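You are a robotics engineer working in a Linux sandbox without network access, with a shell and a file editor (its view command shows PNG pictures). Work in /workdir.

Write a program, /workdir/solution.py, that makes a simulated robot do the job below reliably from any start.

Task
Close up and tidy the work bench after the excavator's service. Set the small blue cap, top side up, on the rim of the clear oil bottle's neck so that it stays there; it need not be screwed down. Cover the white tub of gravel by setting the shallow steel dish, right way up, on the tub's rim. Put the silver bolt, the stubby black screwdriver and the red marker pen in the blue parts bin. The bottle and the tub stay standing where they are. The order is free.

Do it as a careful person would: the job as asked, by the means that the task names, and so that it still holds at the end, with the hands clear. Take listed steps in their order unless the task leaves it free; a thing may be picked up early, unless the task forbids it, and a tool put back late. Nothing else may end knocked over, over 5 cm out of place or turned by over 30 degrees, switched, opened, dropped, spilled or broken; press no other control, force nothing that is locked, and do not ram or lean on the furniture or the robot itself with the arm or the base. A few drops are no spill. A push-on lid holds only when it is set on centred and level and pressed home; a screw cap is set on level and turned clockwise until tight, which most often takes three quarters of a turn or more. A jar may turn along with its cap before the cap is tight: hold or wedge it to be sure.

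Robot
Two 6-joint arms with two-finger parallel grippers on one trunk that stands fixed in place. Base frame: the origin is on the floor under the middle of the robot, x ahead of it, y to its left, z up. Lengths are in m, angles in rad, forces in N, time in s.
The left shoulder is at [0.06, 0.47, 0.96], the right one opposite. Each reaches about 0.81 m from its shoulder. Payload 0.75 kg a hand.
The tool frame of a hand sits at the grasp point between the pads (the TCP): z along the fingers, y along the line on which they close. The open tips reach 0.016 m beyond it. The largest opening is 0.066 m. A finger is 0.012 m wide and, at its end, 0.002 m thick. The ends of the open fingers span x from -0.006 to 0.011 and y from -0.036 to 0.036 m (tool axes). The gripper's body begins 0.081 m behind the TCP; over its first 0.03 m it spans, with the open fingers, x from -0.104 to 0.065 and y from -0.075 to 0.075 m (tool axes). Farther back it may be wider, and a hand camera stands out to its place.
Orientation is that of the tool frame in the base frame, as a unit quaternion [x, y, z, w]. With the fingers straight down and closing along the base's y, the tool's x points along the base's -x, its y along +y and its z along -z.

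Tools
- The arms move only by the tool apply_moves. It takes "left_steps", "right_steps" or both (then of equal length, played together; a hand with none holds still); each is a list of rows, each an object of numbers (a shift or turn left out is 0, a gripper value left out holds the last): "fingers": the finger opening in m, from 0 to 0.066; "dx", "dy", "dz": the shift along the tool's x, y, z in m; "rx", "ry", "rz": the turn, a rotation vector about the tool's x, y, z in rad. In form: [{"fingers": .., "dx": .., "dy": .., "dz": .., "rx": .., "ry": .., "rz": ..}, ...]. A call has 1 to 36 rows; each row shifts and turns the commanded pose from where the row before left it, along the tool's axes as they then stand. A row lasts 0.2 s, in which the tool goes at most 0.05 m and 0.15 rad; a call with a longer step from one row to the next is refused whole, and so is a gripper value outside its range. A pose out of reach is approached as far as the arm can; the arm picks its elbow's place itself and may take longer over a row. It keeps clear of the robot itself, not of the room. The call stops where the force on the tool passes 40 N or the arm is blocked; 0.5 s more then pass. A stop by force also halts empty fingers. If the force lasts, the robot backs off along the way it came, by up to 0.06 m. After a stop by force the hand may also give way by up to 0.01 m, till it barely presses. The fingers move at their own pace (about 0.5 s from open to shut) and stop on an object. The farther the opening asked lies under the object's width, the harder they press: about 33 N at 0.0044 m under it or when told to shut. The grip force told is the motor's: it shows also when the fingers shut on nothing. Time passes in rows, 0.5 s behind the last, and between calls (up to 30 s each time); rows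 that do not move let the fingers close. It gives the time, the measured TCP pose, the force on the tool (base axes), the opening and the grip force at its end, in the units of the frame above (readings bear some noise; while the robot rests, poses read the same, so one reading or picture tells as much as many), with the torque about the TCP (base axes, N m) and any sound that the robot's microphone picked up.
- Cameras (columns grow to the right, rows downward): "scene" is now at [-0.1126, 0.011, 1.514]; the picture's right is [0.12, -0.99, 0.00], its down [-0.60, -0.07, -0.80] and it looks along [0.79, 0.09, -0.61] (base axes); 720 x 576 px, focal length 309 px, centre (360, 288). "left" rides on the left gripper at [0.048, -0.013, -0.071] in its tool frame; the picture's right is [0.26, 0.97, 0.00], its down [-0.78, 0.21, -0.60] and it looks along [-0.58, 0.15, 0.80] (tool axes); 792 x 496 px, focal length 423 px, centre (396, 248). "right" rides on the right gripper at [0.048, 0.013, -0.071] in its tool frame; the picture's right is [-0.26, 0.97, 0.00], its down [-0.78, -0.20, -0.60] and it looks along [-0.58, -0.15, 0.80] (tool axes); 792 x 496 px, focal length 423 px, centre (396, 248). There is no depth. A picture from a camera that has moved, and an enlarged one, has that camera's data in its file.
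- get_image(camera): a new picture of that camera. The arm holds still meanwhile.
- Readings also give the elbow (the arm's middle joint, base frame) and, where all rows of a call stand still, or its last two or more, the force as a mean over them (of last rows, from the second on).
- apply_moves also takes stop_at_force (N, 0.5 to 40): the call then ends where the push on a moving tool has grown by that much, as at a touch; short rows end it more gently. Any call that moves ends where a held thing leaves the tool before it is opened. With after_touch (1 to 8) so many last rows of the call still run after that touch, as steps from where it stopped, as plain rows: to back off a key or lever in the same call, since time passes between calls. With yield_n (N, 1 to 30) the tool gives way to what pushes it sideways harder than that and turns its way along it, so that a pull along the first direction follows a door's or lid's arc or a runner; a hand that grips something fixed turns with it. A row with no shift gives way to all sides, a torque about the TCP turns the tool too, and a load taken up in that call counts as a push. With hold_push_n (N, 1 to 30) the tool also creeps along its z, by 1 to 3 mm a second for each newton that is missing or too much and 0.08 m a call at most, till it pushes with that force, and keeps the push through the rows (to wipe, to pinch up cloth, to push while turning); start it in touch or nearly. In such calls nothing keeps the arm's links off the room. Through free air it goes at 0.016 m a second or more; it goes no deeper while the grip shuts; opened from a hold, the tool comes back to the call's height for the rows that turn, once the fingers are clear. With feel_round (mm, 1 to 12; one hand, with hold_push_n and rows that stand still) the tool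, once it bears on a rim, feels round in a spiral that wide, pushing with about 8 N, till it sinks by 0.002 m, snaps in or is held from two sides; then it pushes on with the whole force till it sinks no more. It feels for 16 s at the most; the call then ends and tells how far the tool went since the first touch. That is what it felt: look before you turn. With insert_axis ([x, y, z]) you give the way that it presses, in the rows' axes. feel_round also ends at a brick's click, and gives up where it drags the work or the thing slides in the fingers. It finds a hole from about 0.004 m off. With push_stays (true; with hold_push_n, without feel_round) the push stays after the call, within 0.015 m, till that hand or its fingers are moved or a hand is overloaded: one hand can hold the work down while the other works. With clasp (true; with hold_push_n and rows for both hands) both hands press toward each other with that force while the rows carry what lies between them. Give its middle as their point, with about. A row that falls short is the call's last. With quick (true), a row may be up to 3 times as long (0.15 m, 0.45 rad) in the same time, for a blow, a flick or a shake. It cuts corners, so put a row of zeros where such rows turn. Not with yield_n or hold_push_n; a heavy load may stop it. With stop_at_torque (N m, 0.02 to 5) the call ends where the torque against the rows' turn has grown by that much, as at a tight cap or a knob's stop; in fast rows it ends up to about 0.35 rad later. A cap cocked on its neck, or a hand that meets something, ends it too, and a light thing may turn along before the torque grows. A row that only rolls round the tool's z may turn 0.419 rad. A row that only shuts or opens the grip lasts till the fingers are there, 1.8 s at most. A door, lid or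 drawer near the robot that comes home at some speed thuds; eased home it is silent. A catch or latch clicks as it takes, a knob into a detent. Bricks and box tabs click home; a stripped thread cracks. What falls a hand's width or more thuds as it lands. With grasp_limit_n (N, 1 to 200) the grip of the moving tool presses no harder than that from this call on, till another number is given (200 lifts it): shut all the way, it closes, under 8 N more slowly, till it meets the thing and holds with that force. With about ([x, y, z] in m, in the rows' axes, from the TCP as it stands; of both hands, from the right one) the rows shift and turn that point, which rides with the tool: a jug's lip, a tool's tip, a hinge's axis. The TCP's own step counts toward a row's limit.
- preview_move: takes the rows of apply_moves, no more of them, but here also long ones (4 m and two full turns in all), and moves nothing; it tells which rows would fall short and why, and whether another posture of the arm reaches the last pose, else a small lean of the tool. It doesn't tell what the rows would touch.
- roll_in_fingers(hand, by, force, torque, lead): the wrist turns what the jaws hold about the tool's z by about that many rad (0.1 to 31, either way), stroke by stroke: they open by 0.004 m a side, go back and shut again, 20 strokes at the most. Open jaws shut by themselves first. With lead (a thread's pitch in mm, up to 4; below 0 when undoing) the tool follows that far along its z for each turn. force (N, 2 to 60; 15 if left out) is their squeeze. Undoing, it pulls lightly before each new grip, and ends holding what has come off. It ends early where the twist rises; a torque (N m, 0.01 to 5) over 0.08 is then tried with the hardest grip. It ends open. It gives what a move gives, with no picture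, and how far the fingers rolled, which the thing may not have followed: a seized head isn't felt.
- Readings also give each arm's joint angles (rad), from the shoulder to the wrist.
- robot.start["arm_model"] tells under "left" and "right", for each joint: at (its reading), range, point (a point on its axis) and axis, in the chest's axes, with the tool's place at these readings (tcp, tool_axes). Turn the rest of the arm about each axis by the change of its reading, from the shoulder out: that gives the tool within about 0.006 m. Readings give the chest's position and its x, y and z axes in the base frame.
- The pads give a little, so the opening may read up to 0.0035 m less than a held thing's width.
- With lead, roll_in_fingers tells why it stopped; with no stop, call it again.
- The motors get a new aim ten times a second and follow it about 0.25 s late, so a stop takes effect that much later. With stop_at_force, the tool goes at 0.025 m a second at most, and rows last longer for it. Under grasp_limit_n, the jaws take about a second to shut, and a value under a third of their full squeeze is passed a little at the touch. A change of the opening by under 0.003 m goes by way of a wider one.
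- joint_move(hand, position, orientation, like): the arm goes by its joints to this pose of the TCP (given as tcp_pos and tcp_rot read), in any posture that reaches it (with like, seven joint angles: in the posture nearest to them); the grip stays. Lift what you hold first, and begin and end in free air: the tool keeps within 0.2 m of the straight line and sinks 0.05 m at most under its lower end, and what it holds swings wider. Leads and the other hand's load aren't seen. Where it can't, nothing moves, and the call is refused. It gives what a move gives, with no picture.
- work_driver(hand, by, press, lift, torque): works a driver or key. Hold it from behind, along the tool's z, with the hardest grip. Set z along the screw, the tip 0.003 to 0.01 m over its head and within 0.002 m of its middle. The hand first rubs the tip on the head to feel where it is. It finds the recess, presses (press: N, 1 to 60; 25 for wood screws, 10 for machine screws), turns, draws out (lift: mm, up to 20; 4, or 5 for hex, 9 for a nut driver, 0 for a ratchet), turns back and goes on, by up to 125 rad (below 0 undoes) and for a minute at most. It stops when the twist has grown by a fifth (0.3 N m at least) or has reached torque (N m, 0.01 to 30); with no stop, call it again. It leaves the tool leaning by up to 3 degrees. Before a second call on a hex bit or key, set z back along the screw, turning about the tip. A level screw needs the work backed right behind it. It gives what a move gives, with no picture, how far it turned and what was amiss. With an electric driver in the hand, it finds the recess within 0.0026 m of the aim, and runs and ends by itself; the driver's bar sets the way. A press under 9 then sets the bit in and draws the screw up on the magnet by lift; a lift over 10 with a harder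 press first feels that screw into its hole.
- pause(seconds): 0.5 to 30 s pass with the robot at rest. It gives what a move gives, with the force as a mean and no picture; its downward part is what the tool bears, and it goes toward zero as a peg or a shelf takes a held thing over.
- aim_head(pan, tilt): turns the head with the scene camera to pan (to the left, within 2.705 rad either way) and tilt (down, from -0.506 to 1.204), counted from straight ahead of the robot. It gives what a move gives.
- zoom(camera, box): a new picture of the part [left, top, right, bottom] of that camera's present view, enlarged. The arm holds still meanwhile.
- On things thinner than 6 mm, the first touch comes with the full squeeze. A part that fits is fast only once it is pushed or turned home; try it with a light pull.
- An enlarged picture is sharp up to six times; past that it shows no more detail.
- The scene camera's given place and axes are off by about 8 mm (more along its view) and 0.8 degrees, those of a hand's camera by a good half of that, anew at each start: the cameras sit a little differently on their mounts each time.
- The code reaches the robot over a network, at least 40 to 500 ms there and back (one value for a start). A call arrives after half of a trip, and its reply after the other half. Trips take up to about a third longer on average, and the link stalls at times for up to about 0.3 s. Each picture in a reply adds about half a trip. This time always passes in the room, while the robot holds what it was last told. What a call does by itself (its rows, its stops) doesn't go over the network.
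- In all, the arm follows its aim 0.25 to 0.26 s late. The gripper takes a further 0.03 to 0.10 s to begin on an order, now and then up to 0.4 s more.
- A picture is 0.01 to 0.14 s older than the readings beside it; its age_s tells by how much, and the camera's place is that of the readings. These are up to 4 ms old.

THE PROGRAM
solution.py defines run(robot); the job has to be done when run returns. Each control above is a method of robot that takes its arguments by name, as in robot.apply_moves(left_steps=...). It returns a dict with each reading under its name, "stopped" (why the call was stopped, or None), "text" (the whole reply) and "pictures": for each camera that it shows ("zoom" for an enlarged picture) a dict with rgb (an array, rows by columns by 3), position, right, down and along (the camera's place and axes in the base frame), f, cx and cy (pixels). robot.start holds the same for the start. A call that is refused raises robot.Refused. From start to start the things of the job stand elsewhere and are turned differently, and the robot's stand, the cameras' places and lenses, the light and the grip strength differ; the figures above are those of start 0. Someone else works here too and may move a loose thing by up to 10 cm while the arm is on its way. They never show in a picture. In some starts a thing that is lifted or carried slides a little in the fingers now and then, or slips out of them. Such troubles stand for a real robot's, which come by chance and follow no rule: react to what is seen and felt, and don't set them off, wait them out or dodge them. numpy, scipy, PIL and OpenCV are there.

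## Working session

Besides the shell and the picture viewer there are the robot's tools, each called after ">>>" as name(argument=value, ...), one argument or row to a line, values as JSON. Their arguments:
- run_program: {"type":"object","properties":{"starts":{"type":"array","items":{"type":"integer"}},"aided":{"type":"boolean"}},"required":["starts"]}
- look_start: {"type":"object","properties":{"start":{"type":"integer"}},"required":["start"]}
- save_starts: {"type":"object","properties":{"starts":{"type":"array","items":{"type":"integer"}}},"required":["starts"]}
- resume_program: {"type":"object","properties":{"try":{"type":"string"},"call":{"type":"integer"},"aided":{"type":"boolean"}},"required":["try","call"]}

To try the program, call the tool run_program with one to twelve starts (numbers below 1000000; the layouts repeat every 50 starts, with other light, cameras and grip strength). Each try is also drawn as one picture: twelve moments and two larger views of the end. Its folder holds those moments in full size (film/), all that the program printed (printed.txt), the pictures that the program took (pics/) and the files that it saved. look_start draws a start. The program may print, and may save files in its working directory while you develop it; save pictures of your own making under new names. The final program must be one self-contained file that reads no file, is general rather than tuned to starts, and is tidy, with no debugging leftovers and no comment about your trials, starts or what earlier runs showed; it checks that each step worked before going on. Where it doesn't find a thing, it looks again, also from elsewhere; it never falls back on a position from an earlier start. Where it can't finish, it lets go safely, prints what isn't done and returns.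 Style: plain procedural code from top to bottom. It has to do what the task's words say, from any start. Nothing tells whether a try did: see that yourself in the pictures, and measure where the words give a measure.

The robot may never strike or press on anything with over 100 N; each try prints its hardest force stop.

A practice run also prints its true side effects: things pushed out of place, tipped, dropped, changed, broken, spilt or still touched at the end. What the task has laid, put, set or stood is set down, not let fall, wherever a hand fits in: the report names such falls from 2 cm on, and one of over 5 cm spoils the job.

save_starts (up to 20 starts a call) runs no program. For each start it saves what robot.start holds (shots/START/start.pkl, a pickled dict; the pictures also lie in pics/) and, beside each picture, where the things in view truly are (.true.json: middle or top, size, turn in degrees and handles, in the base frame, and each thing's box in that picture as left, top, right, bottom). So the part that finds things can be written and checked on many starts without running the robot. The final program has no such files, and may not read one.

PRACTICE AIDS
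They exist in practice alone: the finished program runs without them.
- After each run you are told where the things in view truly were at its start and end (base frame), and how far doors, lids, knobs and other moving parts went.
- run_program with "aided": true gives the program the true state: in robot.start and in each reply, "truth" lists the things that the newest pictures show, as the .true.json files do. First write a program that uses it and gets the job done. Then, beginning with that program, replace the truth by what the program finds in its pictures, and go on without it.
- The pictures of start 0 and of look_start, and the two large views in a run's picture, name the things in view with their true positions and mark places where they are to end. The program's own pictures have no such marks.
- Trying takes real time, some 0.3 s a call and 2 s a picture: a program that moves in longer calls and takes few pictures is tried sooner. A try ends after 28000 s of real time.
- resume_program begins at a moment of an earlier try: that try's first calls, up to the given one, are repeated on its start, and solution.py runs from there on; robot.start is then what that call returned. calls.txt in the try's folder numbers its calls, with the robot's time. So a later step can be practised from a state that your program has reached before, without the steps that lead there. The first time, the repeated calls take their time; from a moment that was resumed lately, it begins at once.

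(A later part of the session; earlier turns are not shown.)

```bash
cd /workdir; ls runs/004_start0; cat > dev/ortho1.py <<'EOF'
import pickle,numpy as np,cv2
st,log=pickle.load(open('runs/004_start0/log.pkl','rb'))
def ortho(p,x0,x1,y0,y1,res,z=0.9):
    xs=np.arange(x1,x0,-res); ys=np.arange(y1,y0,-res)
    X,Y=np.meshgrid(xs,ys,indexing='ij')
    d=np.stack([X,Y,np.full_like(X,z)],-1)-p['position']
    w=d@p['along']; w=np.where(w>1e-3,w,1e-9)
    u=p['cx']+p['f']*(d@p['right'])/w-0.5; v=p['cy']+p['f']*(d@p['down'])/w-0.5
    return cv2.remap(p['rgb'],u.astype('f4'),v.astype('f4'),cv2.INTER_LINEAR)
def bp(im):
    g=np.log(im.astype('f4').mean(-1)+5)
    b=cv2.GaussianBlur(g,(0,0),1.5)-cv2.GaussianBlur(g,(0,0),8)
    return np.repeat(np.clip(128+b*4000,0,255).astype('u1')[...,None],3,-1)
tiles=[list(r['pictures'].values())[0] for t,r,_ in log if t=='tile']
hands=[list(r['pictures'].values())[0] for t,r,_ in log if t=='hand']
ims=[ortho(p,0.33,0.8,-0.7,-0.2,0.001) for p in (tiles[2],hands[0],hands[1],hands[2])]
im=np.vstack([np.hstack(ims),np.hstack([bp(i) for i in ims])])
cv2.imwrite('/tmp/m.png',im[...,::-1])
EOF
python3 dev/ortho1.py
```

```text
calls.txt
film
film.png
log.pkl
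pics
printed.txt
solution.py
```

View /tmp/m.png

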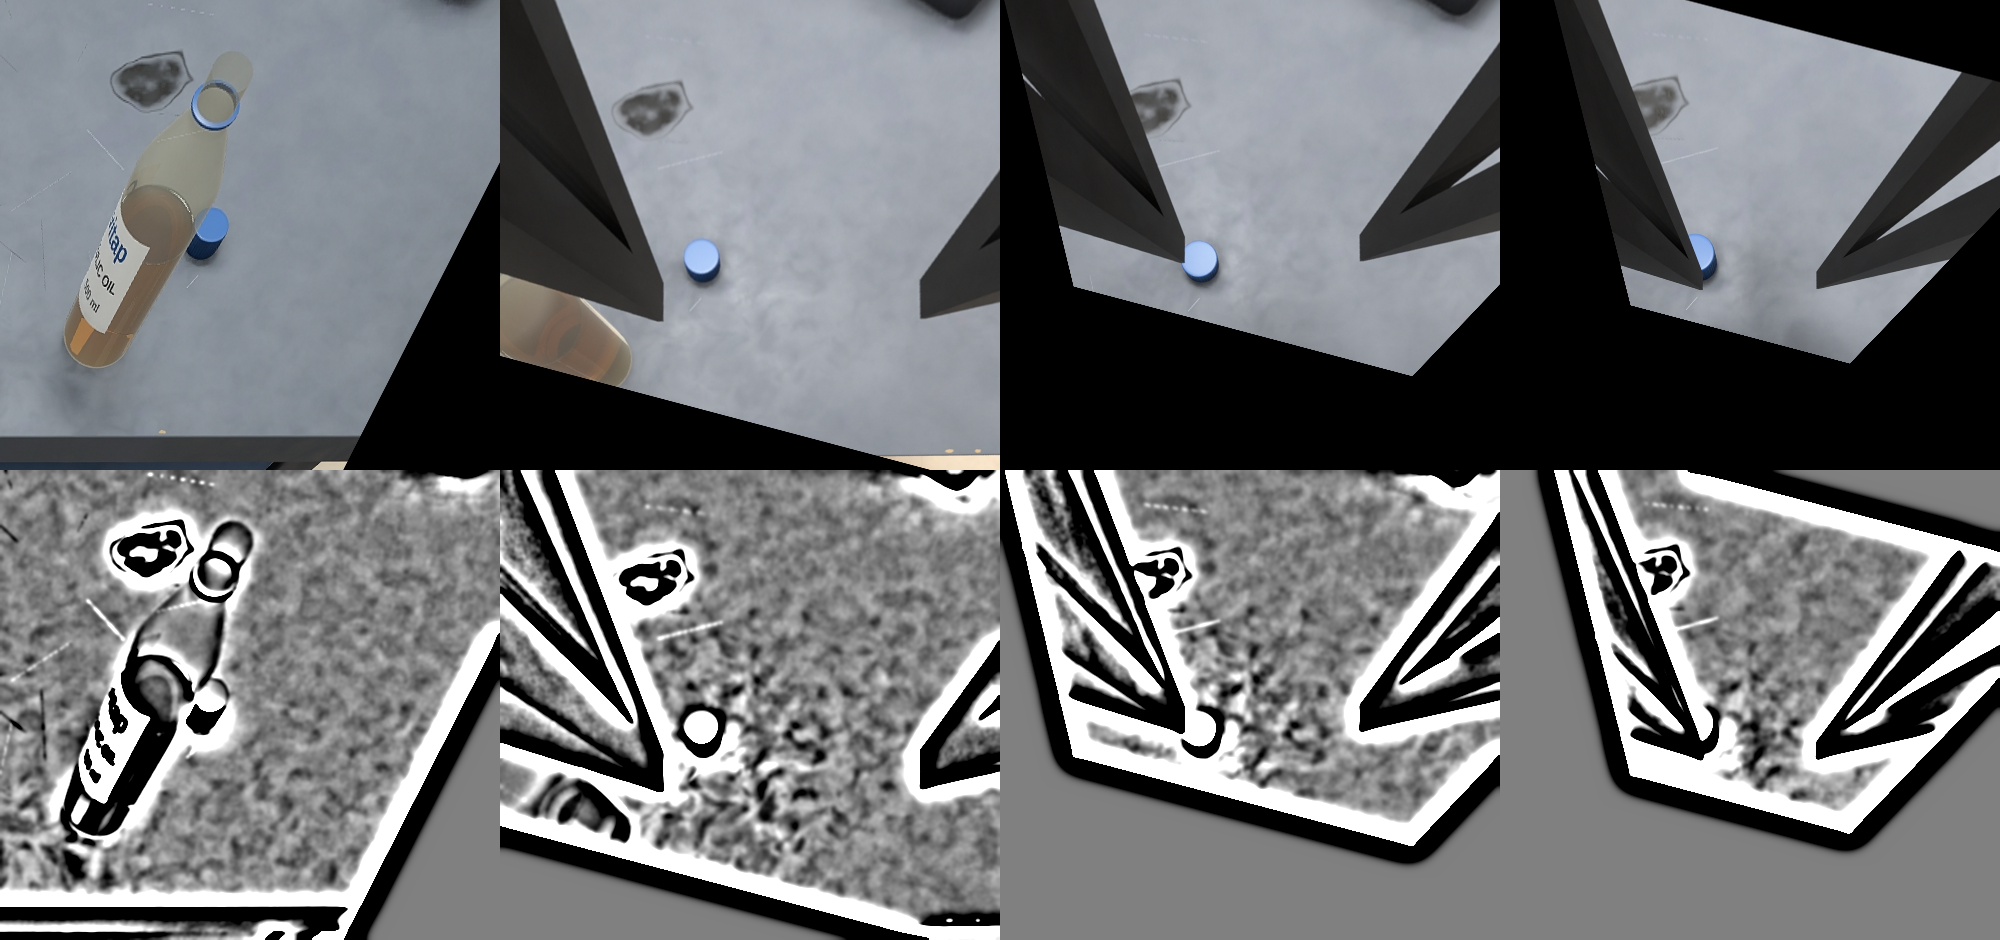

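```bash
cd /workdir; cat > dev/geo.py <<'EOF'
import numpy as np, cv2
from scipy.spatial.transform import Rotation as Rot
from scipy.optimize import least_squares
from scipy import ndimage as ndi
TABLE=0.9
def cam(p):
    R=np.array([p['right'],p['down'],p['along']],float).T
    R=Rot.from_matrix(R).as_matrix()
    return dict(rgb=p['rgb'],pos=np.array(p['position'],float),R=R,f=p['f'],c=np.array([p['cx']-.5,p['cy']-.5]))
def moved(v,x):
    return dict(v,pos=v['pos']+x[:3],R=Rot.from_rotvec(x[3:6]).as_matrix()@v['R'])
def project(v,X):
    d=(np.asarray(X,float)-v['pos'])@v['R']
    return v['c']+v['f']*d[...,:2]/np.maximum(d[...,2:],1e-4)
def rays(v,uv):
    q=(np.asarray(uv,float)-v['c'])/v['f']
    return np.concatenate([q,np.ones(q.shape[:-1]+(1,))],-1)@v['R'].T
def on_plane(v,uv,z):
    d=rays(v,uv); return v['pos']+d*(z-v['pos'][2])/d[...,2:]
def sample(im,uv):
    uv=np.asarray(uv,'f4')
    return cv2.remap(im,uv[...,0],uv[...,1],cv2.INTER_LINEAR)
def circle(c,r,n=120):
    a=np.linspace(0,2*np.pi,n,endpoint=False)
    return np.asarray(c)+r*np.stack([np.cos(a),np.sin(a),0*a],-1)
def draw(im,v,X,col=(255,0,0),closed=True):
    cv2.polylines(im,[np.round(project(v,X)*16).astype('i4')],closed,col,1,cv2.LINE_AA,4)
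EOF
cat > dev/loc1.py <<'EOF'
import pickle,sys,time
sys.path.insert(0,'dev')
from geo import *
st,log=pickle.load(open('runs/004_start0/log.pkl','rb'))
tiles=[cam(list(r['pictures'].values())[0]) for t,r,_ in log if t=='tile']
hands=[(cam(list(r['pictures'].values())[0]),rd) for t,r,rd in log if t=='hand']
RES=0.0015
def grid(x0,x1,y0,y1):
    X,Y=np.meshgrid(np.arange(x0,x1,RES),np.arange(y0,y1,RES),indexing='ij')
    return np.stack([X,Y,np.full_like(X,TABLE)],-1)
def texture(v,G):
    uv=project(v,G)
    g=np.log(v['rgb'].astype('f4').mean(-1)+5)
    px=v['f']*RES/np.linalg.norm(on_plane(v,v['c']*0+np.array(g.shape[::-1])/2,TABLE)-v['pos'])
    g=cv2.GaussianBlur(g,(0,0),max(0.4*px,0.3))
    o=sample(g,uv); H,W=g.shape
    ok=(uv[...,0]>1)&(uv[...,0]<W-2)&(uv[...,1]>1)&(uv[...,1]<H-2)
    med=np.median(o[ok&(o>np.percentile(o[ok],40))])
    s=cv2.GaussianBlur(o,(0,0),1.0)
    gr=np.hypot(cv2.Sobel(s,-1,1,0),cv2.Sobel(s,-1,0,1))/8
    ok&=(o>med-0.4)&(o<med+0.3)&(gr<0.02)
    ok=cv2.erode(ok.astype('u1'),np.ones((5,5))).astype('f4')
    def bl(s): return cv2.GaussianBlur(o*ok,(0,0),s)/(cv2.GaussianBlur(ok,(0,0),s)+1e-6)
    b=(bl(0.8)-bl(3))*ok
    e=np.sqrt(cv2.GaussianBlur(b*b,(0,0),5)/(cv2.GaussianBlur(ok,(0,0),5)+1e-6))
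    return b/(e+1e-3),ok
G=grid(0.25,0.95,-0.8,0.7)
M=np.zeros(G.shape[:2],'f4'); MO=M.copy()
for t in tiles:
    b,ok=texture(t,G); M+=b; MO+=ok
M/=np.maximum(MO,1); MO=np.minimum(MO,1)
def match(v,S,h=14):
    b,ok=texture(v,G); out=[]
    for i in range(h+S,M.shape[0]-h-S,h):
        for j in range(h+S,M.shape[1]-h-S,h):
            if ok[i-h:i+h,j-h:j+h].mean()<0.75: continue
            if np.linalg.norm(G[i,j]-v['pos'])>3*(v['pos'][2]-TABLE): continue
            t=b[i-h:i+h,j-h:j+h]
            c=cv2.matchTemplate(M[i-h-S:i+h+S,j-h-S:j+h+S],t,cv2.TM_CCORR)/(t*t).sum()
            a,bb=np.unravel_index(c.argmax(),c.shape)
            if min(a,bb)==0 or max(a,bb)==2*S: continue
            da=(c[a-1,bb]-c[a+1,bb])/(2*(c[a-1,bb]-2*c[a,bb]+c[a+1,bb])); db=(c[a,bb-1]-c[a,bb+1])/(2*(c[a,bb-1]-2*c[a,bb]+c[a,bb+1]))
            out.append([*project(v,G[i,j]),G[i,j,0]+(a+da-S)*RES,G[i,j,1]+(bb+db-S)*RES,TABLE,c[a,bb]])
    return np.array(out)
for v,rd in hands:
    t0=time.time()
    m=match(v,35)
    K=np.array([[v['f'],0,v['c'][0]],[0,v['f'],v['c'][1]],[0,0,1]])
    P=on_plane(v,m[:,:2],TABLE)[:,:2]
    Hh,inl=cv2.findHomography(P,m[:,2:4],cv2.RANSAC,0.003)
    inl=inl.ravel()>0; s=f'{inl.sum()}/{len(m)}'
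    x=np.zeros(6); m=m[inl]
    for it in range(3):
        def res(x): return np.r_[((on_plane(moved(v,x),m[:,:2],TABLE)-m[:,2:5])[:,:2]/0.001).ravel(),x[:3]/0.03,x[3:]/0.1]
        x=least_squares(res,x,loss='cauchy').x
        e=np.linalg.norm(res(x)[:-6].reshape(-1,2),axis=1)
        s+=f' {(e<1.5).sum()}/{len(e)}'
        if it<2: m=match(moved(v,x),4)
    Rt=Rot.from_quat(rd['right_tcp_rot']); tcp=np.array(rd['right_tcp_pos'])
    dR=Rot.from_rotvec(x[3:]); tcp2=v['pos']+x[:3]+dR.apply(tcp-v['pos'])
    print(np.round(tcp,2),'dtcp',np.round((tcp2-tcp)*1000,1),'rot base',np.round(np.degrees(x[3:]),1),'tool',np.round(np.degrees(Rt.inv().apply(x[3:])),1),s,'med %.2f'%np.median(e),'%.1fs'%(time.time()-t0))
EOF
python3 dev/loc1.py
```

```text
[ 0.4  -0.45  1.15] dtcp [17.4  1.2 -6.5] rot base [ 0.8 -1.5 -0.8] tool [-0.9 -1.5  0.8] 279/312 228/279 245/319 246/317 med 0.87 1.0s
[ 0.5  -0.45  1.04] dtcp [21.1 -0.  -5.4] rot base [ 0.9 -1.4 -1. ] tool [-0.9 -1.4  1. ] 177/203 151/177 161/202 163/201 med 0.85 0.8s
[ 0.5  -0.45  0.97] dtcp [21.9 -0.7 -5.6] rot base [ 0.9 -1.2 -1.1] tool [-0.9 -1.2  1. ] 89/101 81/89 83/94 84/94 med 0.46 0.7s
[ 0.5  -0.45  0.95] dtcp [23.6 -1.6 -2.4] rot base [ 1.3 -1.2 -0.8] tool [-0.9 -1.2  1.2] 57/62 56/57 50/55 50/56 med 0.43 0.6s
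[ 0.5  -0.45  1.04] dtcp [21.  -0.1 -5.3] rot base [ 0.9 -1.4 -1. ] tool [-0.9 -1.4  1. ] 175/200 148/175 159/194 162/195 med 0.89 0.8s
[ 0.5  -0.5   1.04] dtcp [17.9 -6.4 -4. ] rot base [ 1.5 -2.2 -0.5] tool [-2.6 -0.4  0.5] 110/140 103/110 113/131 110/130 med 0.60 0.7s
[ 0.5  -0.5   1.04] dtcp [21.4 -0.7 -6.1] rot base [ 0.7 -1.5 -1. ] tool [-0.8 -1.5  1. ] 178/202 149/178 157/195 159/194 med 0.85 0.9s
[ 0.5  -0.5   1.04] dtcp [17.7  2.5 -2.9] rot base [ 0.4 -0.9 -1.3] tool [ 0.4 -0.9  1.3] 213/265 178/213 207/273 206/273 med 0.75 0.9s
[ 0.5  -0.5   1.04] dtcp [21.1 -0.8 -6. ] rot base [ 0.7 -1.5 -1. ] tool [-0.7 -1.5  1. ] 176/203 142/176 163/197 165/197 med 0.89 0.7s
[ 0.41 -0.45  1.17] dtcp [16.9  0.8 -7.2] rot base [ 0.8 -1.7 -0.8] tool [-0.8 -1.7  0.7] 270/315 213/270 245/318 246/318 med 0.95 1.0s
[ 0.4  -0.25  1.18] dtcp [14.9  5.1 -5. ] rot base [ 1.2 -0.8 -0.7] tool [-0.5 -1.4  0.7] 305/353 265/305 284/342 283/342 med 0.66 1.1s
[ 0.55 -0.    1.04] dtcp [21.8  8.8  2.8] rot base [ 1.7  0.2 -0.2] tool [-0.9 -1.1  1. ] 49/67 42/49 52/65 53/66 med 0.53 0.7s
[ 0.41 -0.24  1.16] dtcp [15.1  5.2 -4.6] rot base [ 1.1 -0.8 -0.7] tool [-0.5 -1.3  0.7] 283/340 247/283 284/337 285/337 med 0.64 1.1s
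[ 0.41 -0.45  1.17] dtcp [16.3  0.8 -6.8] rot base [ 0.8 -1.7 -0.8] tool [-0.8 -1.7  0.7] 270/314 208/270 244/316 245/315 med 0.94 1.1s
[ 0.3  -0.47  1.16] dtcp [17.4  1.5 -8.2] rot base [ 0.8 -1.5 -0.8] tool [-0.8 -1.5  0.8] 325/367 265/325 301/364 299/361 med 0.77 1.1s
```

```bash
cd /workdir; cat > solution.py <<'EOF'
import numpy as np, time, pickle
from scipy.spatial.transform import Rotation as Rot
DOWN = Rot.from_quat([0,1,0,0])
def ori(heading, lean, roll):
    return Rot.from_euler('z',heading)*Rot.from_euler('y',-lean)*DOWN*Rot.from_euler('z',roll)
def run(robot):
    log=[]
    def rec(tag, r, rd=None):
        log.append((tag, r, rd))
    h='right'
    def show(t,rd): print(t,rd[h+'_tcp_pos'],np.round(np.degrees((Rot.from_quat(rd[h+'_tcp_rot'])*DOWN.inv()).as_rotvec()),1),rd[h+'_ft_force'],rd['time'],rd['stopped'])
    rd=robot.joint_move(hand=h,position=[0.5,-0.5,1.0],orientation=[0,1,0,0]); show('jm',rd)
    for i in range(3): show('zero',robot.apply_moves(right_steps=[{'dx':0}]))
    for ax,n in (('dz',0.002),('dz',-0.002),('dx',0.002),('dx',-0.002),('dy',0.002),('dy',-0.002)):
        for i in range(7): show(ax+str(n),robot.apply_moves(right_steps=[{ax:n}]))
    r=robot.aim_head(pan=-0.1, tilt=0.15)
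    robot.joint_move(hand=h,position=[0.3,-0.47,1.2],orientation=[0,1,0,0])
    for pos,o,g in (([0.33,0.05,1.42],ori(1.45,1.57,0),0.066),([0.33,0.05,1.42],ori(1.45,1.57,1.57),0.066),([0.33,0.05,1.42],ori(1.45,1.57,1.57),0.02),([0.33,0.05,1.42],ori(1.45,1.57,-1.57),0.02),([0.33,0.05,1.42],ori(1.45,1.57,0.8),0.02),([0.33,0.05,1.42],ori(1.45,1.57,-0.8),0.02),([0.17,-0.15,1.45],ori(2.65,1.75,0),0.02)):
        try:
            rd=robot.joint_move(hand=h,position=pos,orientation=list(o.as_quat()))
        except robot.Refused as e:
            print('refused',pos,e); continue
        rd=robot.apply_moves(right_steps=[{'fingers':g}])
        if pos[0]<0.2: robot.aim_head(pan=-0.5, tilt=0.2)
        rec('hand',robot.zoom(camera='scene',box=[235,188,545,408] if pos[0]>0.2 else [210,168,510,408]),rd)
        rec('own',robot.get_image(camera=h),rd)
    pickle.dump((robot.start,log),open('log.pkl','wb'))
EOF
```

```text
(no output)
```

>>> run_program(
  starts=[0],
)

```text
start 0: the program ran to its end; ended at 60 s after 59 calls; force stops 0; side effects: none; picture: runs/005_start0/film.png
truly, at the start (base frame, m): lid middle [0.54, -0.4, 0.908], turned -90.0 degrees; bottle of hydraulic oil middle [0.448, -0.296, 0.994], turned 173.0 degrees; steel parts dish middle [0.652, 0.054, 0.921], turned -89.0 degrees; tub of model gravel middle [0.409, -0.094, 0.943], turned -33.0 degrees; marker pen middle [0.444, 0.399, 0.909], turned 176.0 degrees; parts bin middle [0.457, 0.252, 0.962], turned 91.0 degrees; stubby screwdriver middle [0.472, 0.115, 0.916], turned -47.0 degrees; bolt middle [0.413, 0.034, 0.909], turned 6.0 degrees; kitchen scale tare button middle [0.634, 0.455, 0.919], slid to -0.0 (shut 0.0, open 0.002)
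truly, at the end (base frame, m): lid middle [0.54, -0.4, 0.908], turned -90.0 degrees; bottle of hydraulic oil middle [0.448, -0.296, 0.994], turned 173.0 degrees; steel parts dish middle [0.652, 0.054, 0.921], turned -89.0 degrees; tub of model gravel middle [0.409, -0.094, 0.943], turned -33.0 degrees; marker pen middle [0.444, 0.399, 0.909], turned 176.0 degrees; parts bin middle [0.457, 0.252, 0.962], turned 91.0 degrees; stubby screwdriver middle [0.472, 0.115, 0.916], turned -47.0 degrees; kitchen scale tare button middle [0.634, 0.455, 0.919], slid to -0.0 (shut 0.0, open 0.002)
truly, parts that move: kitchen scale tare button slides from 0 (shut) to 2 (open) mm: -0 at the start, -0 to -0 on the way, -0 at the end; right bench drawer slides from 0 (shut) to 340 (open) mm: 0 at the start, 0 to 0 on the way, 0 at the end; oil flow dial turns from -120 (shut) to 120 (open) degrees: 0 at the start, 0 to 0 on the way, 0 at the end; transmitter power switch slides from -12 (shut) to 0 (open) mm: -0 at the start, -0 to -0 on the way, -0 at the end; right stick turns from 0 (shut) to 25 (open) degrees: 0 at the start, 0 to 0 on the way, 0 at the end; right stick sideways turns from 0 (shut) to 25 (open) degrees: -0 at the start, -0 to -0 on the way, -0 at the end; right track lever turns from 0 (shut) to 25 (open) degrees: 0 at the start, 0 to 0 on the way, 0 at the end; left stick sideways turns from 0 (shut) to 25 (open) degrees: -0 at the start, -0 to -0 on the way, -0 at the end
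1 0. ] [-4.3, 2.2, -3.6] 20.0 None
dx0.002 [0.4973, -0.5, 0.9903] [ 0.1  1.1 -0.1] [13.5, -1.4, 3.7] 21.1 None
dx0.002 [0.4948, -0.4995, 0.9874] [ 0.1  1.7 -0.1] [17.6, -0.9, 4.9] 22.1 None
dx0.002 [0.493, -0.4998, 0.9848] [ 0.2  2.2 -0.1] [18.7, 0.0, 5.0] 23.1 None
dx0.002 [0.4914, -0.4996, 0.9833] [ 0.2  2.3 -0.1] [20.9, -0.3, 3.2] 24.1 None
dx0.002 [0.4889, -0.4993, 0.9836] [ 0.2  2.3 -0.1] [21.1, -0.9, 4.0] 25.1 None
dx0.002 [0.487, -0.4994, 0.9839] [0.2 2.3 0. ] [21.5, -0.4, 3.8] 26.1 None
dx-0.002 [0.4869, -0.4995, 0.984] [0.2 2.3 0. ] [11.1, -0.7, 0.8] 27.1 None
dx-0.002 [0.487, -0.4996, 0.9842] [0.2 2.3 0. ] [-3.0, 0.8, -5.1] 28.1 None
dx-0.002 [0.489, -0.4999, 0.9862] [0.1 1.8 0. ] [-10.9, 0.4, -8.3] 29.1 None
dx-0.002 [0.4916, -0.5, 0.99] [0.1 1.3 0. ] [-13.6, 1.1, -6.9] 30.1 None
dx-0.002 [0.493, -0.5002, 0.9924] [0.1 0.9 0. ] [-16.4, 1.9, -7.6] 31.1 None
dx-0.002 [0.4949, -0.5003, 0.9946] [0.1 0.7 0. ] [-19.0, 0.4, -6.5] 32.2 None
dx-0.002 [0.4968, -0.5004, 0.9937] [0.1 0.7 0. ] [-18.7, 1.2, -6.0] 33.2 None
dy0.002 [0.4971, -0.4992, 0.9947] [0.1 0.7 0. ] [-19.0, 0.7, -7.6] 34.2 None
dy0.002 [0.4974, -0.4978, 0.9945] [0.1 0.7 0. ] [-12.5, 0.4, -3.9] 35.2 None
dy0.002 [0.4976, -0.4947, 0.9947] [0.1 0.7 0. ] [-11.8, 0.1, -2.4] 36.2 None
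dy0.002 [0.4979, -0.4932, 0.9948] [0.1 0.7 0.1] [-14.2, -0.8, -2.9] 37.2 None
dy0.002 [0.4982, -0.4913, 0.9949] [0.  0.7 0.1] [-14.2, -0.3, -3.2] 38.2 None
dy0.002 [0.4981, -0.4892, 0.995] [0.  0.7 0.1] [-5.4, -0.4, 0.3] 39.2 None
dy0.002 [0.4985, -0.4872, 0.9949] [0.  0.7 0.1] [-5.8, -0.8, 0.8] 40.3 None
dy-0.002 [0.4986, -0.4872, 0.9949] [0.  0.7 0.1] [-11.0, 1.0, -2.1] 41.3 None
dy-0.002 [0.4988, -0.4887, 0.995] [0.  0.7 0. ] [-14.1, 1.6, -4.3] 42.3 None
dy-0.002 [0.4988, -0.4905, 0.9948] [0.  0.7 0. ] [-10.6, 1.5, -1.2] 43.3 None
dy-0.002 [0.4987, -0.4929, 0.9948] [0.1 0.7 0. ] [-6.8, 1.3, -0.2] 44.3 None
dy-0.002 [0.4986, -0.4951, 0.9947] [0.1 0.7 0. ] [-6.7, 1.3, -1.1] 45.3 None
dy-0.002 [0.4987, -0.4965, 0.9946] [0.1 0.6 0. ] [-14.1, 2.2, -2.9] 46.3 None
dy-0.002 [0.4987, -0.4984, 0.9947] [0.1 0.6 0. ] [-15.1, 2.3, -3.5] 47.3 None
refused [0.33, 0.05, 1.42] it found no way there; nothing moved
refused [0.33, 0.05, 1.42] it found no way there; nothing moved
refused [0.33, 0.05, 1.42] it found no way there; nothing moved
refused [0.33, 0.05, 1.42] it found no way there; nothing moved
refused [0.33, 0.05, 1.42] it found no way there; nothing moved
refused [0.33, 0.05, 1.42] it found no way there; nothing moved
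```

```bash
cd /workdir; head -20 runs/005_start0/printed.txt
```

```text
jm [0.4954, -0.4984, 0.995] [0.1 1.1 0. ] [-17.5, 1.2, -3.3] 1.7 None
zero [0.4965, -0.4988, 0.9948] [0.1 1.  0. ] [-13.6, 2.0, -2.1] 2.7 None
zero [0.4967, -0.4989, 0.9949] [0.1 1.  0. ] [-12.5, 1.5, -0.9] 3.7 None
zero [0.4969, -0.499, 0.9949] [0.1 0.9 0. ] [-10.7, 1.4, -1.1] 4.7 None
dz0.002 [0.4981, -0.499, 0.9947] [0.  0.6 0. ] [-4.4, 0.6, 3.2] 5.7 None
dz0.002 [0.4994, -0.4992, 0.9942] [ 0.   0.3 -0.1] [0.9, 0.7, 6.6] 6.7 None
dz0.002 [0.4993, -0.4991, 0.9924] [0.  0.3 0. ] [4.8, 0.4, 7.4] 7.7 None
dz0.002 [0.5001, -0.4993, 0.9912] [0.  0.2 0. ] [3.7, 1.2, 8.0] 8.7 None
dz0.002 [0.4996, -0.4993, 0.9892] [0.  0.2 0. ] [4.1, 1.0, 6.4] 9.8 None
dz0.002 [0.4995, -0.4994, 0.9874] [0.  0.3 0. ] [4.5, 0.4, 7.0] 10.8 None
dz0.002 [0.4991, -0.4996, 0.985] [0.  0.2 0. ] [4.0, 0.4, 7.6] 11.9 None
dz-0.002 [0.4991, -0.4995, 0.9843] [0.  0.3 0. ] [-10.1, 1.4, -2.3] 13.0 None
dz-0.002 [0.498, -0.4994, 0.9844] [0.1 0.6 0. ] [-12.8, 0.8, -4.6] 14.0 None
dz-0.002 [0.4973, -0.4996, 0.9851] [0.1 0.9 0. ] [-17.9, 1.1, -6.6] 15.0 None
dz-0.002 [0.4976, -0.4997, 0.9867] [0.1 0.9 0. ] [-17.5, 1.8, -5.6] 16.0 None
dz-0.002 [0.4976, -0.4997, 0.9883] [ 0.1  1.  -0.1] [-16.3, 2.1, -6.7] 17.0 None
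dz-0.002 [0.4975, -0.4998, 0.9888] [ 0.1  1.1 -0.1] [-14.6, 2.2, -5.7] 18.0 None
dz-0.002 [0.4972, -0.4999, 0.9901] [ 0.1  1.1 -0.1] [-14.9, 1.6, -7.0] 19.0 None
dx0.002 [0.4973, -0.5, 0.9903] [0.1 1.1 0. ] [-4.3, 2.2, -3.6] 20.0 None
dx0.002 [0.4973, -0.5, 0.9903] [ 0.1  1.1 -0.1] [13.5, -1.4, 3.7] 21.1 None
```

```bash
cd /workdir; cat > dev/kin.py <<'EOF'
import numpy as np
from scipy.spatial.transform import Rotation as Rot
SHOULDER={'left':np.array([0.06,0.47,0.96]),'right':np.array([0.06,-0.47,0.96])}
UPPER,FORE,HAND=0.30585,0.300,0.1997
LOW=np.array([-3.05,-1.81+0.196,0.035-0.196,-3.05,-1.83,-3.05]); HIGH=np.array([3.05,1.22+0.196,3.1-0.196,3.05,2.199,3.05])
def Ry(a): c,s=np.cos(a),np.sin(a); return np.array([[c,0,s],[0,1,0],[-s,0,c]])
def Rz(a): c,s=np.cos(a),np.sin(a); return np.array([[c,-s,0],[s,c,0],[0,0,1]])
def fk(h,q):
    A=Rz(q[0])@Ry(q[1]); B=A@Ry(q[2]); R=B@Rz(q[3])@Ry(q[4])@Rz(q[5])
    return SHOULDER[h]+UPPER*A[:,2]+FORE*B[:,2]+HAND*R[:,2],R
def ik(h,p,R):
    w=p-HAND*R[:,2]-SHOULDER[h]; d=np.linalg.norm(w)
    if d>UPPER+FORE: return None
    el=np.arccos((d*d-UPPER**2-FORE**2)/(2*UPPER*FORE))
    sh=np.arctan2(np.hypot(w[0],w[1]),w[2])-np.arctan2(FORE*np.sin(el),UPPER+FORE*np.cos(el))
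    wa=np.arctan2(w[1],w[0]); M=(Rz(wa)@Ry(sh+el)).T@R
    return np.array([wa,sh,el,np.arctan2(M[1,2],M[0,2]),np.arccos(M[2,2]),np.arctan2(M[2,1],-M[2,0])])
def qread(h,rd):
    a=np.array(rd[h+'_joint angles'])[[0,1,3,4,5,6]]
    s=-1 if h=='left' else 1
    return a*[s,1,1,s,1,s]+[0,0.196,-0.196,0,0,0]
EOF
cat > solution.py <<'EOF'
import sys; sys.path.insert(0,'/workdir/dev')
import numpy as np, time, pickle
from scipy.spatial.transform import Rotation as Rot
EOF
cat dev/kin.py >> solution.py; cat >> solution.py <<'EOF'
DOWN = Rot.from_quat([0,1,0,0])
def ori(heading, lean, roll):
    return Rot.from_euler('z',heading)*Rot.from_euler('y',-lean)*DOWN*Rot.from_euler('z',roll)
def row(p0,R0,p1,R1):
    d=R0.T@(p1-p0); r=Rot.from_matrix(R0.T@R1).as_rotvec()
    return dict(zip(('dx','dy','dz','rx','ry','rz'),map(float,[*d,*r])))
def run(robot):
    log=[]; rng=np.random.default_rng(0); data=[]
    for h,pos,o in (('right',[0.35,-0.47,1.15],ori(0,0,0)),('right',[0.62,-0.47,1.15],ori(0,0.7,0.5)),('left',[0.5,0.4,1.15],ori(0.3,0.4,0))):
        rd=robot.joint_move(hand=h,position=pos,orientation=list(o.as_quat()))
        q0=q=ik(h,np.array(pos),o.as_matrix()); print(q0,qread(h,rd))
        for i in range(24):
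            qn=q0+rng.uniform(-1,1,6)*0.04 if i%3==0 else q+rng.uniform(-1,1,6)*0.012
            rows=[row(*fk(h,q+(qn-q)*k/3),*fk(h,q+(qn-q)*(k+1)/3)) for k in range(3)]
            rd=robot.apply_moves(**{h+'_steps':rows}); q=qn
            data.append((h,q,qread(h,rd),ik(h,np.array(rd[h+'_tcp_pos']),Rot.from_quat(rd[h+'_tcp_rot']).as_matrix()),rd[h+'_ft_force'],rd[h+'_ft_torque']))
    h='right'
    if abs(robot.start['head pan, tilt'][0]-0.115)<0.002:
      r=robot.aim_head(pan=-0.15, tilt=0.3)
      robot.joint_move(hand=h,position=[0.3,-0.47,1.2],orientation=[0,1,0,0])
      P=[0.33,0.05,1.37]
      for pos,o,g in ((P,ori(1.45,1.57,-0.3),0.066),(P,ori(1.45,1.57,1.27),0.066),(P,ori(1.45,1.57,1.27),0.02),(P,ori(1.45,1.57,-1.87),0.02),(P,ori(1.45,1.57,0.5),0.02),(P,ori(1.45,1.57,-1.1),0.02)):
        try:
            rd=robot.joint_move(hand=h,position=pos,orientation=list(o.as_quat()))
        except robot.Refused as e:
            print('refused',pos,e); continue
        rd=robot.apply_moves(right_steps=[{'fingers':g}])
        log.append(('hand',robot.zoom(camera='scene',box=[235,188,485,388]),rd))
        log.append(('own',robot.get_image(camera=h),rd))
    pickle.dump((robot.start,log,data),open('log.pkl','wb'))
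EOF
sed -i 1d solution.py
```

```text
(no output)
```

>>> run_program(
  starts=[0,1],
)

```text
start 0: the program ran to its end; ended at 139 s after 101 calls; force stops 0; side effects: none; picture: runs/006_start0/film.png
truly, at the start (base frame, m): lid middle [0.54, -0.4, 0.908], turned -90.0 degrees; bottle of hydraulic oil middle [0.448, -0.296, 0.994], turned 173.0 degrees; steel parts dish middle [0.652, 0.054, 0.921], turned -89.0 degrees; tub of model gravel middle [0.409, -0.094, 0.943], turned -33.0 degrees; marker pen middle [0.444, 0.399, 0.909], turned 176.0 degrees; parts bin middle [0.457, 0.252, 0.962], turned 91.0 degrees; stubby screwdriver middle [0.472, 0.115, 0.916], turned -47.0 degrees; bolt middle [0.413, 0.034, 0.909], turned 6.0 degrees; kitchen scale tare button middle [0.634, 0.455, 0.919], slid to -0.0 (shut 0.0, open 0.002)
truly, at the end (base frame, m): lid middle [0.54, -0.4, 0.908], turned -90.0 degrees; bottle of hydraulic oil middle [0.448, -0.296, 0.994], turned 173.0 degrees; steel parts dish middle [0.652, 0.054, 0.921], turned -89.0 degrees; tub of model gravel middle [0.409, -0.094, 0.943], turned -33.0 degrees; marker pen middle [0.444, 0.399, 0.909], turned 176.0 degrees; parts bin middle [0.457, 0.252, 0.962], turned 91.0 degrees; stubby screwdriver middle [0.472, 0.115, 0.916], turned -47.0 degrees; bolt middle [0.413, 0.034, 0.909], turned 6.0 degrees; kitchen scale tare button middle [0.634, 0.455, 0.919], slid to -0.0 (shut 0.0, open 0.002); kitchen scale middle [0.72, 0.51, 0.909], turned -90.0 degrees; left bench drawer middle [0.518, 0.315, 0.789], slid to 0.0 (shut 0.0, open 0.34); charger start key middle [0.802, 0.291, 0.941], slid to -0.0 (shut 0.0, open 0.002); pack charger middle [0.878,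 0.32, 0.92], turned -90.0 degrees
truly, parts that move: kitchen scale tare button slides from 0 (shut) to 2 (open) mm: -0 at the start, -0 to -0 on the way, -0 at the end; right bench drawer slides from 0 (shut) to 340 (open) mm: 0 at the start, 0 to 0 on the way, 0 at the end; oil flow dial turns from -120 (shut) to 120 (open) degrees: 0 at the start, 0 to 0 on the way, 0 at the end; transmitter power switch slides from -12 (shut) to 0 (open) mm: -0 at the start, -0 to -0 on the way, -0 at the end; right stick turns from 0 (shut) to 25 (open) degrees: 0 at the start, 0 to 0 on the way, 0 at the end; right stick sideways turns from 0 (shut) to 25 (open) degrees: -0 at the start, -0 to -0 on the way, -0 at the end; right track lever turns from 0 (shut) to 25 (open) degrees: 0 at the start, 0 to 0 on the way, 0 at the end; left stick sideways turns from 0 (shut) to 25 (open) degrees: -0 at the start, -0 to -0 on the way, -0 at the end
[0.         0.00640226 1.28109899 0.         1.8540914  0.        ] [-0.003  0.002  1.3    0.     1.857 -0.003]
[ 0.00000000e+00  4.74724547e-01  8.58131998e-01 -3.10071058e-17
  1.10873611e+00  5.00000000e-01] [ 0.005  0.477  0.876 -0.003  1.117  0.499]
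[-0.24897669  0.2936727   1.00310678  0.20514789  1.50017418 -0.52776289] [-0.243  0.297  1.015  0.197  1.511 -0.522]

start 1: the program ran to its end; ended at 90 s after 75 calls; force stops 0; side effects: none; picture: runs/006_start1/film.png
truly, at the start (base frame, m): lid middle [0.49, -0.45, 0.908], turned -90.0 degrees; bottle of hydraulic oil middle [0.603, -0.368, 0.994], turned 33.0 degrees; steel parts dish middle [0.581, 0.005, 0.921], turned 115.0 degrees; tub of model gravel middle [0.408, -0.178, 0.943], turned -103.0 degrees; marker pen middle [0.365, 0.429, 0.909], turned -33.0 degrees; parts bin middle [0.434, 0.236, 0.962], turned 77.0 degrees; stubby screwdriver middle [0.339, 0.068, 0.916], turned -106.0 degrees; bolt middle [0.415, -0.063, 0.909], turned -122.0 degrees; kitchen scale tare button middle [0.584, 0.405, 0.919], slid to -0.0 (shut 0.0, open 0.002); right bench drawer middle [0.468, -0.32, 0.789], slid to 0.0 (shut 0.0, open 0.34); kitchen scale middle [0.67, 0.46, 0.909], turned -90.0 degrees
truly, at the end (base frame, m): lid middle [0.49, -0.45, 0.908], turned -90.0 degrees; bottle of hydraulic oil middle [0.603, -0.368, 0.994], turned 33.0 degrees; steel parts dish middle [0.581, 0.005, 0.921], turned 115.0 degrees; tub of model gravel middle [0.408, -0.178, 0.943], turned -103.0 degrees; marker pen middle [0.365, 0.429, 0.909], turned -33.0 degrees; parts bin middle [0.434, 0.236, 0.962], turned 77.0 degrees; stubby screwdriver middle [0.339, 0.068, 0.916], turned -106.0 degrees; bolt middle [0.415, -0.063, 0.909], turned -122.0 degrees; kitchen scale tare button middle [0.584, 0.405, 0.919], slid to -0.0 (shut 0.0, open 0.002); kitchen scale middle [0.67, 0.46, 0.909], turned -90.0 degrees; oil flow dial middle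 [0.778, -0.651, 0.956], turned to 0.0 degrees (shut -120.0, open 120.0); transmitter power switch middle [0.809, -0.623, 0.953], slid to -0.0 (shut -0.012, open 0.0); left stick middle [0.891, -0.578, 0.978], turned to 0.0 degrees (shut 0.0, open 25.0); right stick middle [0.799, -0.704, 0.978], turned to 0.0 degrees (shut 0.0, open 25.0); left stick sideways middle [0.891, -0.578, 0.95], turned to -0.0 degrees (shut 0.0, open 25.0); left track lever middle [0.873, -0.635, 0.971], turned to 0.0 degrees (shut 0.0, open 25.0)
truly, parts that move: kitchen scale tare button slides from 0 (shut) to 2 (open) mm: -0 at the start, -0 to -0 on the way, -0 at the end; right bench drawer slides from 0 (shut) to 340 (open) mm: 0 at the start, 0 to 0 on the way, 0 at the end; oil flow dial turns from -120 (shut) to 120 (open) degrees: 0 at the start, 0 to 0 on the way, 0 at the end; transmitter power switch slides from -12 (shut) to 0 (open) mm: -0 at the start, -0 to -0 on the way, -0 at the end; left stick turns from 0 (shut) to 25 (open) degrees: 0 at the start, 0 to 0 on the way, 0 at the end; right stick turns from 0 (shut) to 25 (open) degrees: 0 at the start, 0 to 0 on the way, 0 at the end; left track lever turns from 0 (shut) to 25 (open) degrees: 0 at the start, 0 to 0 on the way, 0 at the end; right track lever turns from 0 (shut) to 25 (open) degrees: 0 at the start, 0 to 0 on the way, 0 at the end
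[0.         0.00640226 1.28109899 0.         1.8540914  0.        ] [ 0.     0.002  1.296 -0.002  1.859 -0.003]
[ 0.00000000e+00  4.74724547e-01  8.58131998e-01 -3.10071058e-17
  1.10873611e+00  5.00000000e-01] [ 0.002  0.479  0.872 -0.003  1.121  0.492]
[-0.24897669  0.2936727   1.00310678  0.20514789  1.50017418 -0.52776289] [-0.246  0.29   1.024  0.199  1.506 -0.525]
```

```bash
cd /workdir; cat > dev/lag.py <<'EOF'
import pickle,sys
sys.path.insert(0,'dev')
from kin import *
from geo import *
ims=[]
for s in (0,1):
    st,log,data=pickle.load(open(f'runs/006_start{s}/log.pkl','rb'))
    for b in range(3):
        D=data[b*24:(b+1)*24]
        qc=np.array([d[1] for d in D]); qr=np.array([d[2] for d in D]); qi=np.array([d[3] for d in D])
        lag=(qr-qc)[1:]*1000; dq=np.diff(qr,axis=0)*1000
        print('start',s,'pose',b,'ik-read',np.round((qi-qr).mean(0)*1000,1),np.round((qi-qr).std(0)*1000,1))
        for j in range(6):
            up=lag[dq[:,j]>2.5,j]; dn=lag[dq[:,j]<-2.5,j]
            print('   j%d up %6.1f +-%4.1f (%d)  down %6.1f +-%4.1f (%d)  range %6.1f %6.1f'%(j,up.mean(),up.std(),len(up),dn.mean(),dn.std(),len(dn),lag[:,j].min(),lag[:,j].max()))
st,log,data=pickle.load(open(f'runs/006_start0/log.pkl','rb'))
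im=np.zeros((1152,2160,3),'u1')
for i,(t,r,rd) in enumerate([l for l in log if l[0]=='hand']):
    a=r['pictures']['zoom']['rgb']; a=(255*(a/255.)**0.6).astype('u1')
    im[(i//3)*576:(i//3)*576+a.shape[0],(i%3)*720:(i%3)*720+a.shape[1]]=a
cv2.imwrite('/tmp/m.png',im[...,::-1])
EOF
python3 dev/lag.py
```

```text
start 0 pose 0 ik-read [ 0.2 -0.3  0.8 -0.  -1.1  1.5] [0.7 0.7 0.9 1.1 0.9 1.1]
   j0 up   -2.5 +- 2.1 (11)  down    0.9 +- 1.8 (5)  range   -5.5    5.6
   j1 up   -0.5 +- 1.1 (5)  down   27.0 +- 4.5 (7)  range   -2.2   30.8
   j2 up   -2.8 +- 2.7 (6)  down   14.4 +- 3.6 (6)  range   -7.1   20.7
   j3 up   -2.7 +- 2.3 (11)  down    1.9 +- 3.2 (5)  range   -7.8    7.7
   j4 up   -4.9 +- 2.7 (6)  down    5.0 +- 2.6 (8)  range   -9.6    9.4
   j5 up   -2.3 +- 2.4 (6)  down    2.4 +- 2.4 (10)  range   -5.4    7.1
start 0 pose 1 ik-read [ 0.   0.   0.5 -0.4 -1.2  1.4] [0.7 0.9 1.4 1.4 1.4 1.3]
   j0 up   -1.4 +- 1.8 (10)  down    3.6 +- 1.0 (6)  range   -4.5    5.2
   j1 up    6.2 +- 1.4 (5)  down   43.5 +- 0.0 (1)  range    1.9   43.5
   j2 up   -2.4 +- 4.2 (10)  down   14.6 +- 2.5 (5)  range   -8.1   17.5
   j3 up   -2.3 +- 4.0 (10)  down    1.0 +- 2.8 (7)  range   -8.7    4.1
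   j4 up    2.3 +- 3.2 (7)  down    4.3 +- 4.4 (6)  range   -5.5   14.4
   j5 up    1.3 +- 2.9 (6)  down    1.7 +- 3.2 (8)  range   -8.1    6.4
start 0 pose 2 ik-read [ 0.  -0.7  0.7  0.4 -1.2 -1.2] [0.7 0.6 1.  0.9 1.1 1.2]
   j0 up   -2.6 +- 1.5 (8)  down    2.6 +- 0.6 (7)  range   -4.4    4.8
   j1 up    2.6 +- 3.4 (5)  down   36.4 +- 3.1 (6)  range   -3.7   40.3
   j2 up   -1.7 +- 5.4 (7)  down   12.9 +- 5.3 (8)  range   -8.4   22.6
   j3 up   -3.2 +- 1.8 (10)  down    0.2 +- 1.8 (6)  range   -7.2    2.8
   j4 up   -0.5 +- 3.3 (10)  down    6.6 +- 5.4 (6)  range   -6.8   12.7
   j5 up   -1.2 +- 3.5 (12)  down    3.5 +- 2.6 (6)  range   -8.3    7.3
start 1 pose 0 ik-read [-0.1 -0.2  0.8 -0.1 -0.9  0.8] [1.1 1.  1.2 1.1 1.  1. ]
   j0 up   -1.7 +- 2.1 (11)  down    2.1 +- 0.8 (6)  range   -6.1    4.1
   j1 up   -1.3 +- 1.5 (5)  down   27.6 +- 2.6 (5)  range   -2.7   31.0
   j2 up   -2.3 +- 2.6 (7)  down   12.8 +- 3.7 (6)  range   -6.2   18.9
   j3 up   -2.8 +- 1.5 (10)  down    2.1 +- 1.5 (5)  range   -5.5    6.0
   j4 up   -2.3 +- 1.2 (5)  down    4.6 +- 3.7 (7)  range   -5.3    8.4
   j5 up   -0.5 +- 1.9 (5)  down    3.6 +- 2.5 (11)  range   -5.0    7.7
start 1 pose 1 ik-read [-0.1 -0.3  1.  -0.  -1.4  0.8] [0.8 1.1 1.7 1.4 1.6 1.4]
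   j0 up   -0.2 +- 0.9 (10)  down    3.1 +- 1.3 (6)  range   -2.1    4.6
   j1 up    6.8 +- 2.9 (4)  down   45.9 +- 5.5 (3)  range    2.9   53.5
   j2 up    0.1 +- 3.3 (10)  down    7.2 +- 8.6 (4)  range   -7.4   13.5
   j3 up   -3.2 +- 3.8 (12)  down   -1.1 +- 3.0 (7)  range   -8.7    4.1
   j4 up    4.3 +- 5.4 (9)  down    6.7 +- 4.7 (11)  range   -2.9   15.1
   j5 up   -0.5 +- 2.4 (8)  down    3.8 +- 4.0 (8)  range   -5.5   11.1
start 1 pose 2 ik-read [ 0.3 -0.2  0.5  0.3 -1.1 -0.9] [0.8 1.  1.  1.2 1.2 1. ]
   j0 up   -1.2 +- 1.7 (10)  down    2.7 +- 0.7 (8)  range   -4.1    4.2
   j1 up    1.0 +- 2.3 (6)  down   36.5 +- 2.7 (5)  range   -2.6   40.1
   j2 up    0.8 +- 3.0 (11)  down   10.5 +- 2.8 (6)  range   -4.6   15.6
   j3 up   -3.8 +- 1.7 (11)  down   -0.9 +- 3.2 (6)  range   -8.3    5.0
   j4 up    0.3 +- 3.1 (9)  down    8.6 +- 3.0 (8)  range   -4.7   14.7
   j5 up   -0.6 +- 2.7 (10)  down    4.2 +- 3.1 (8)  range   -5.8   11.4
```

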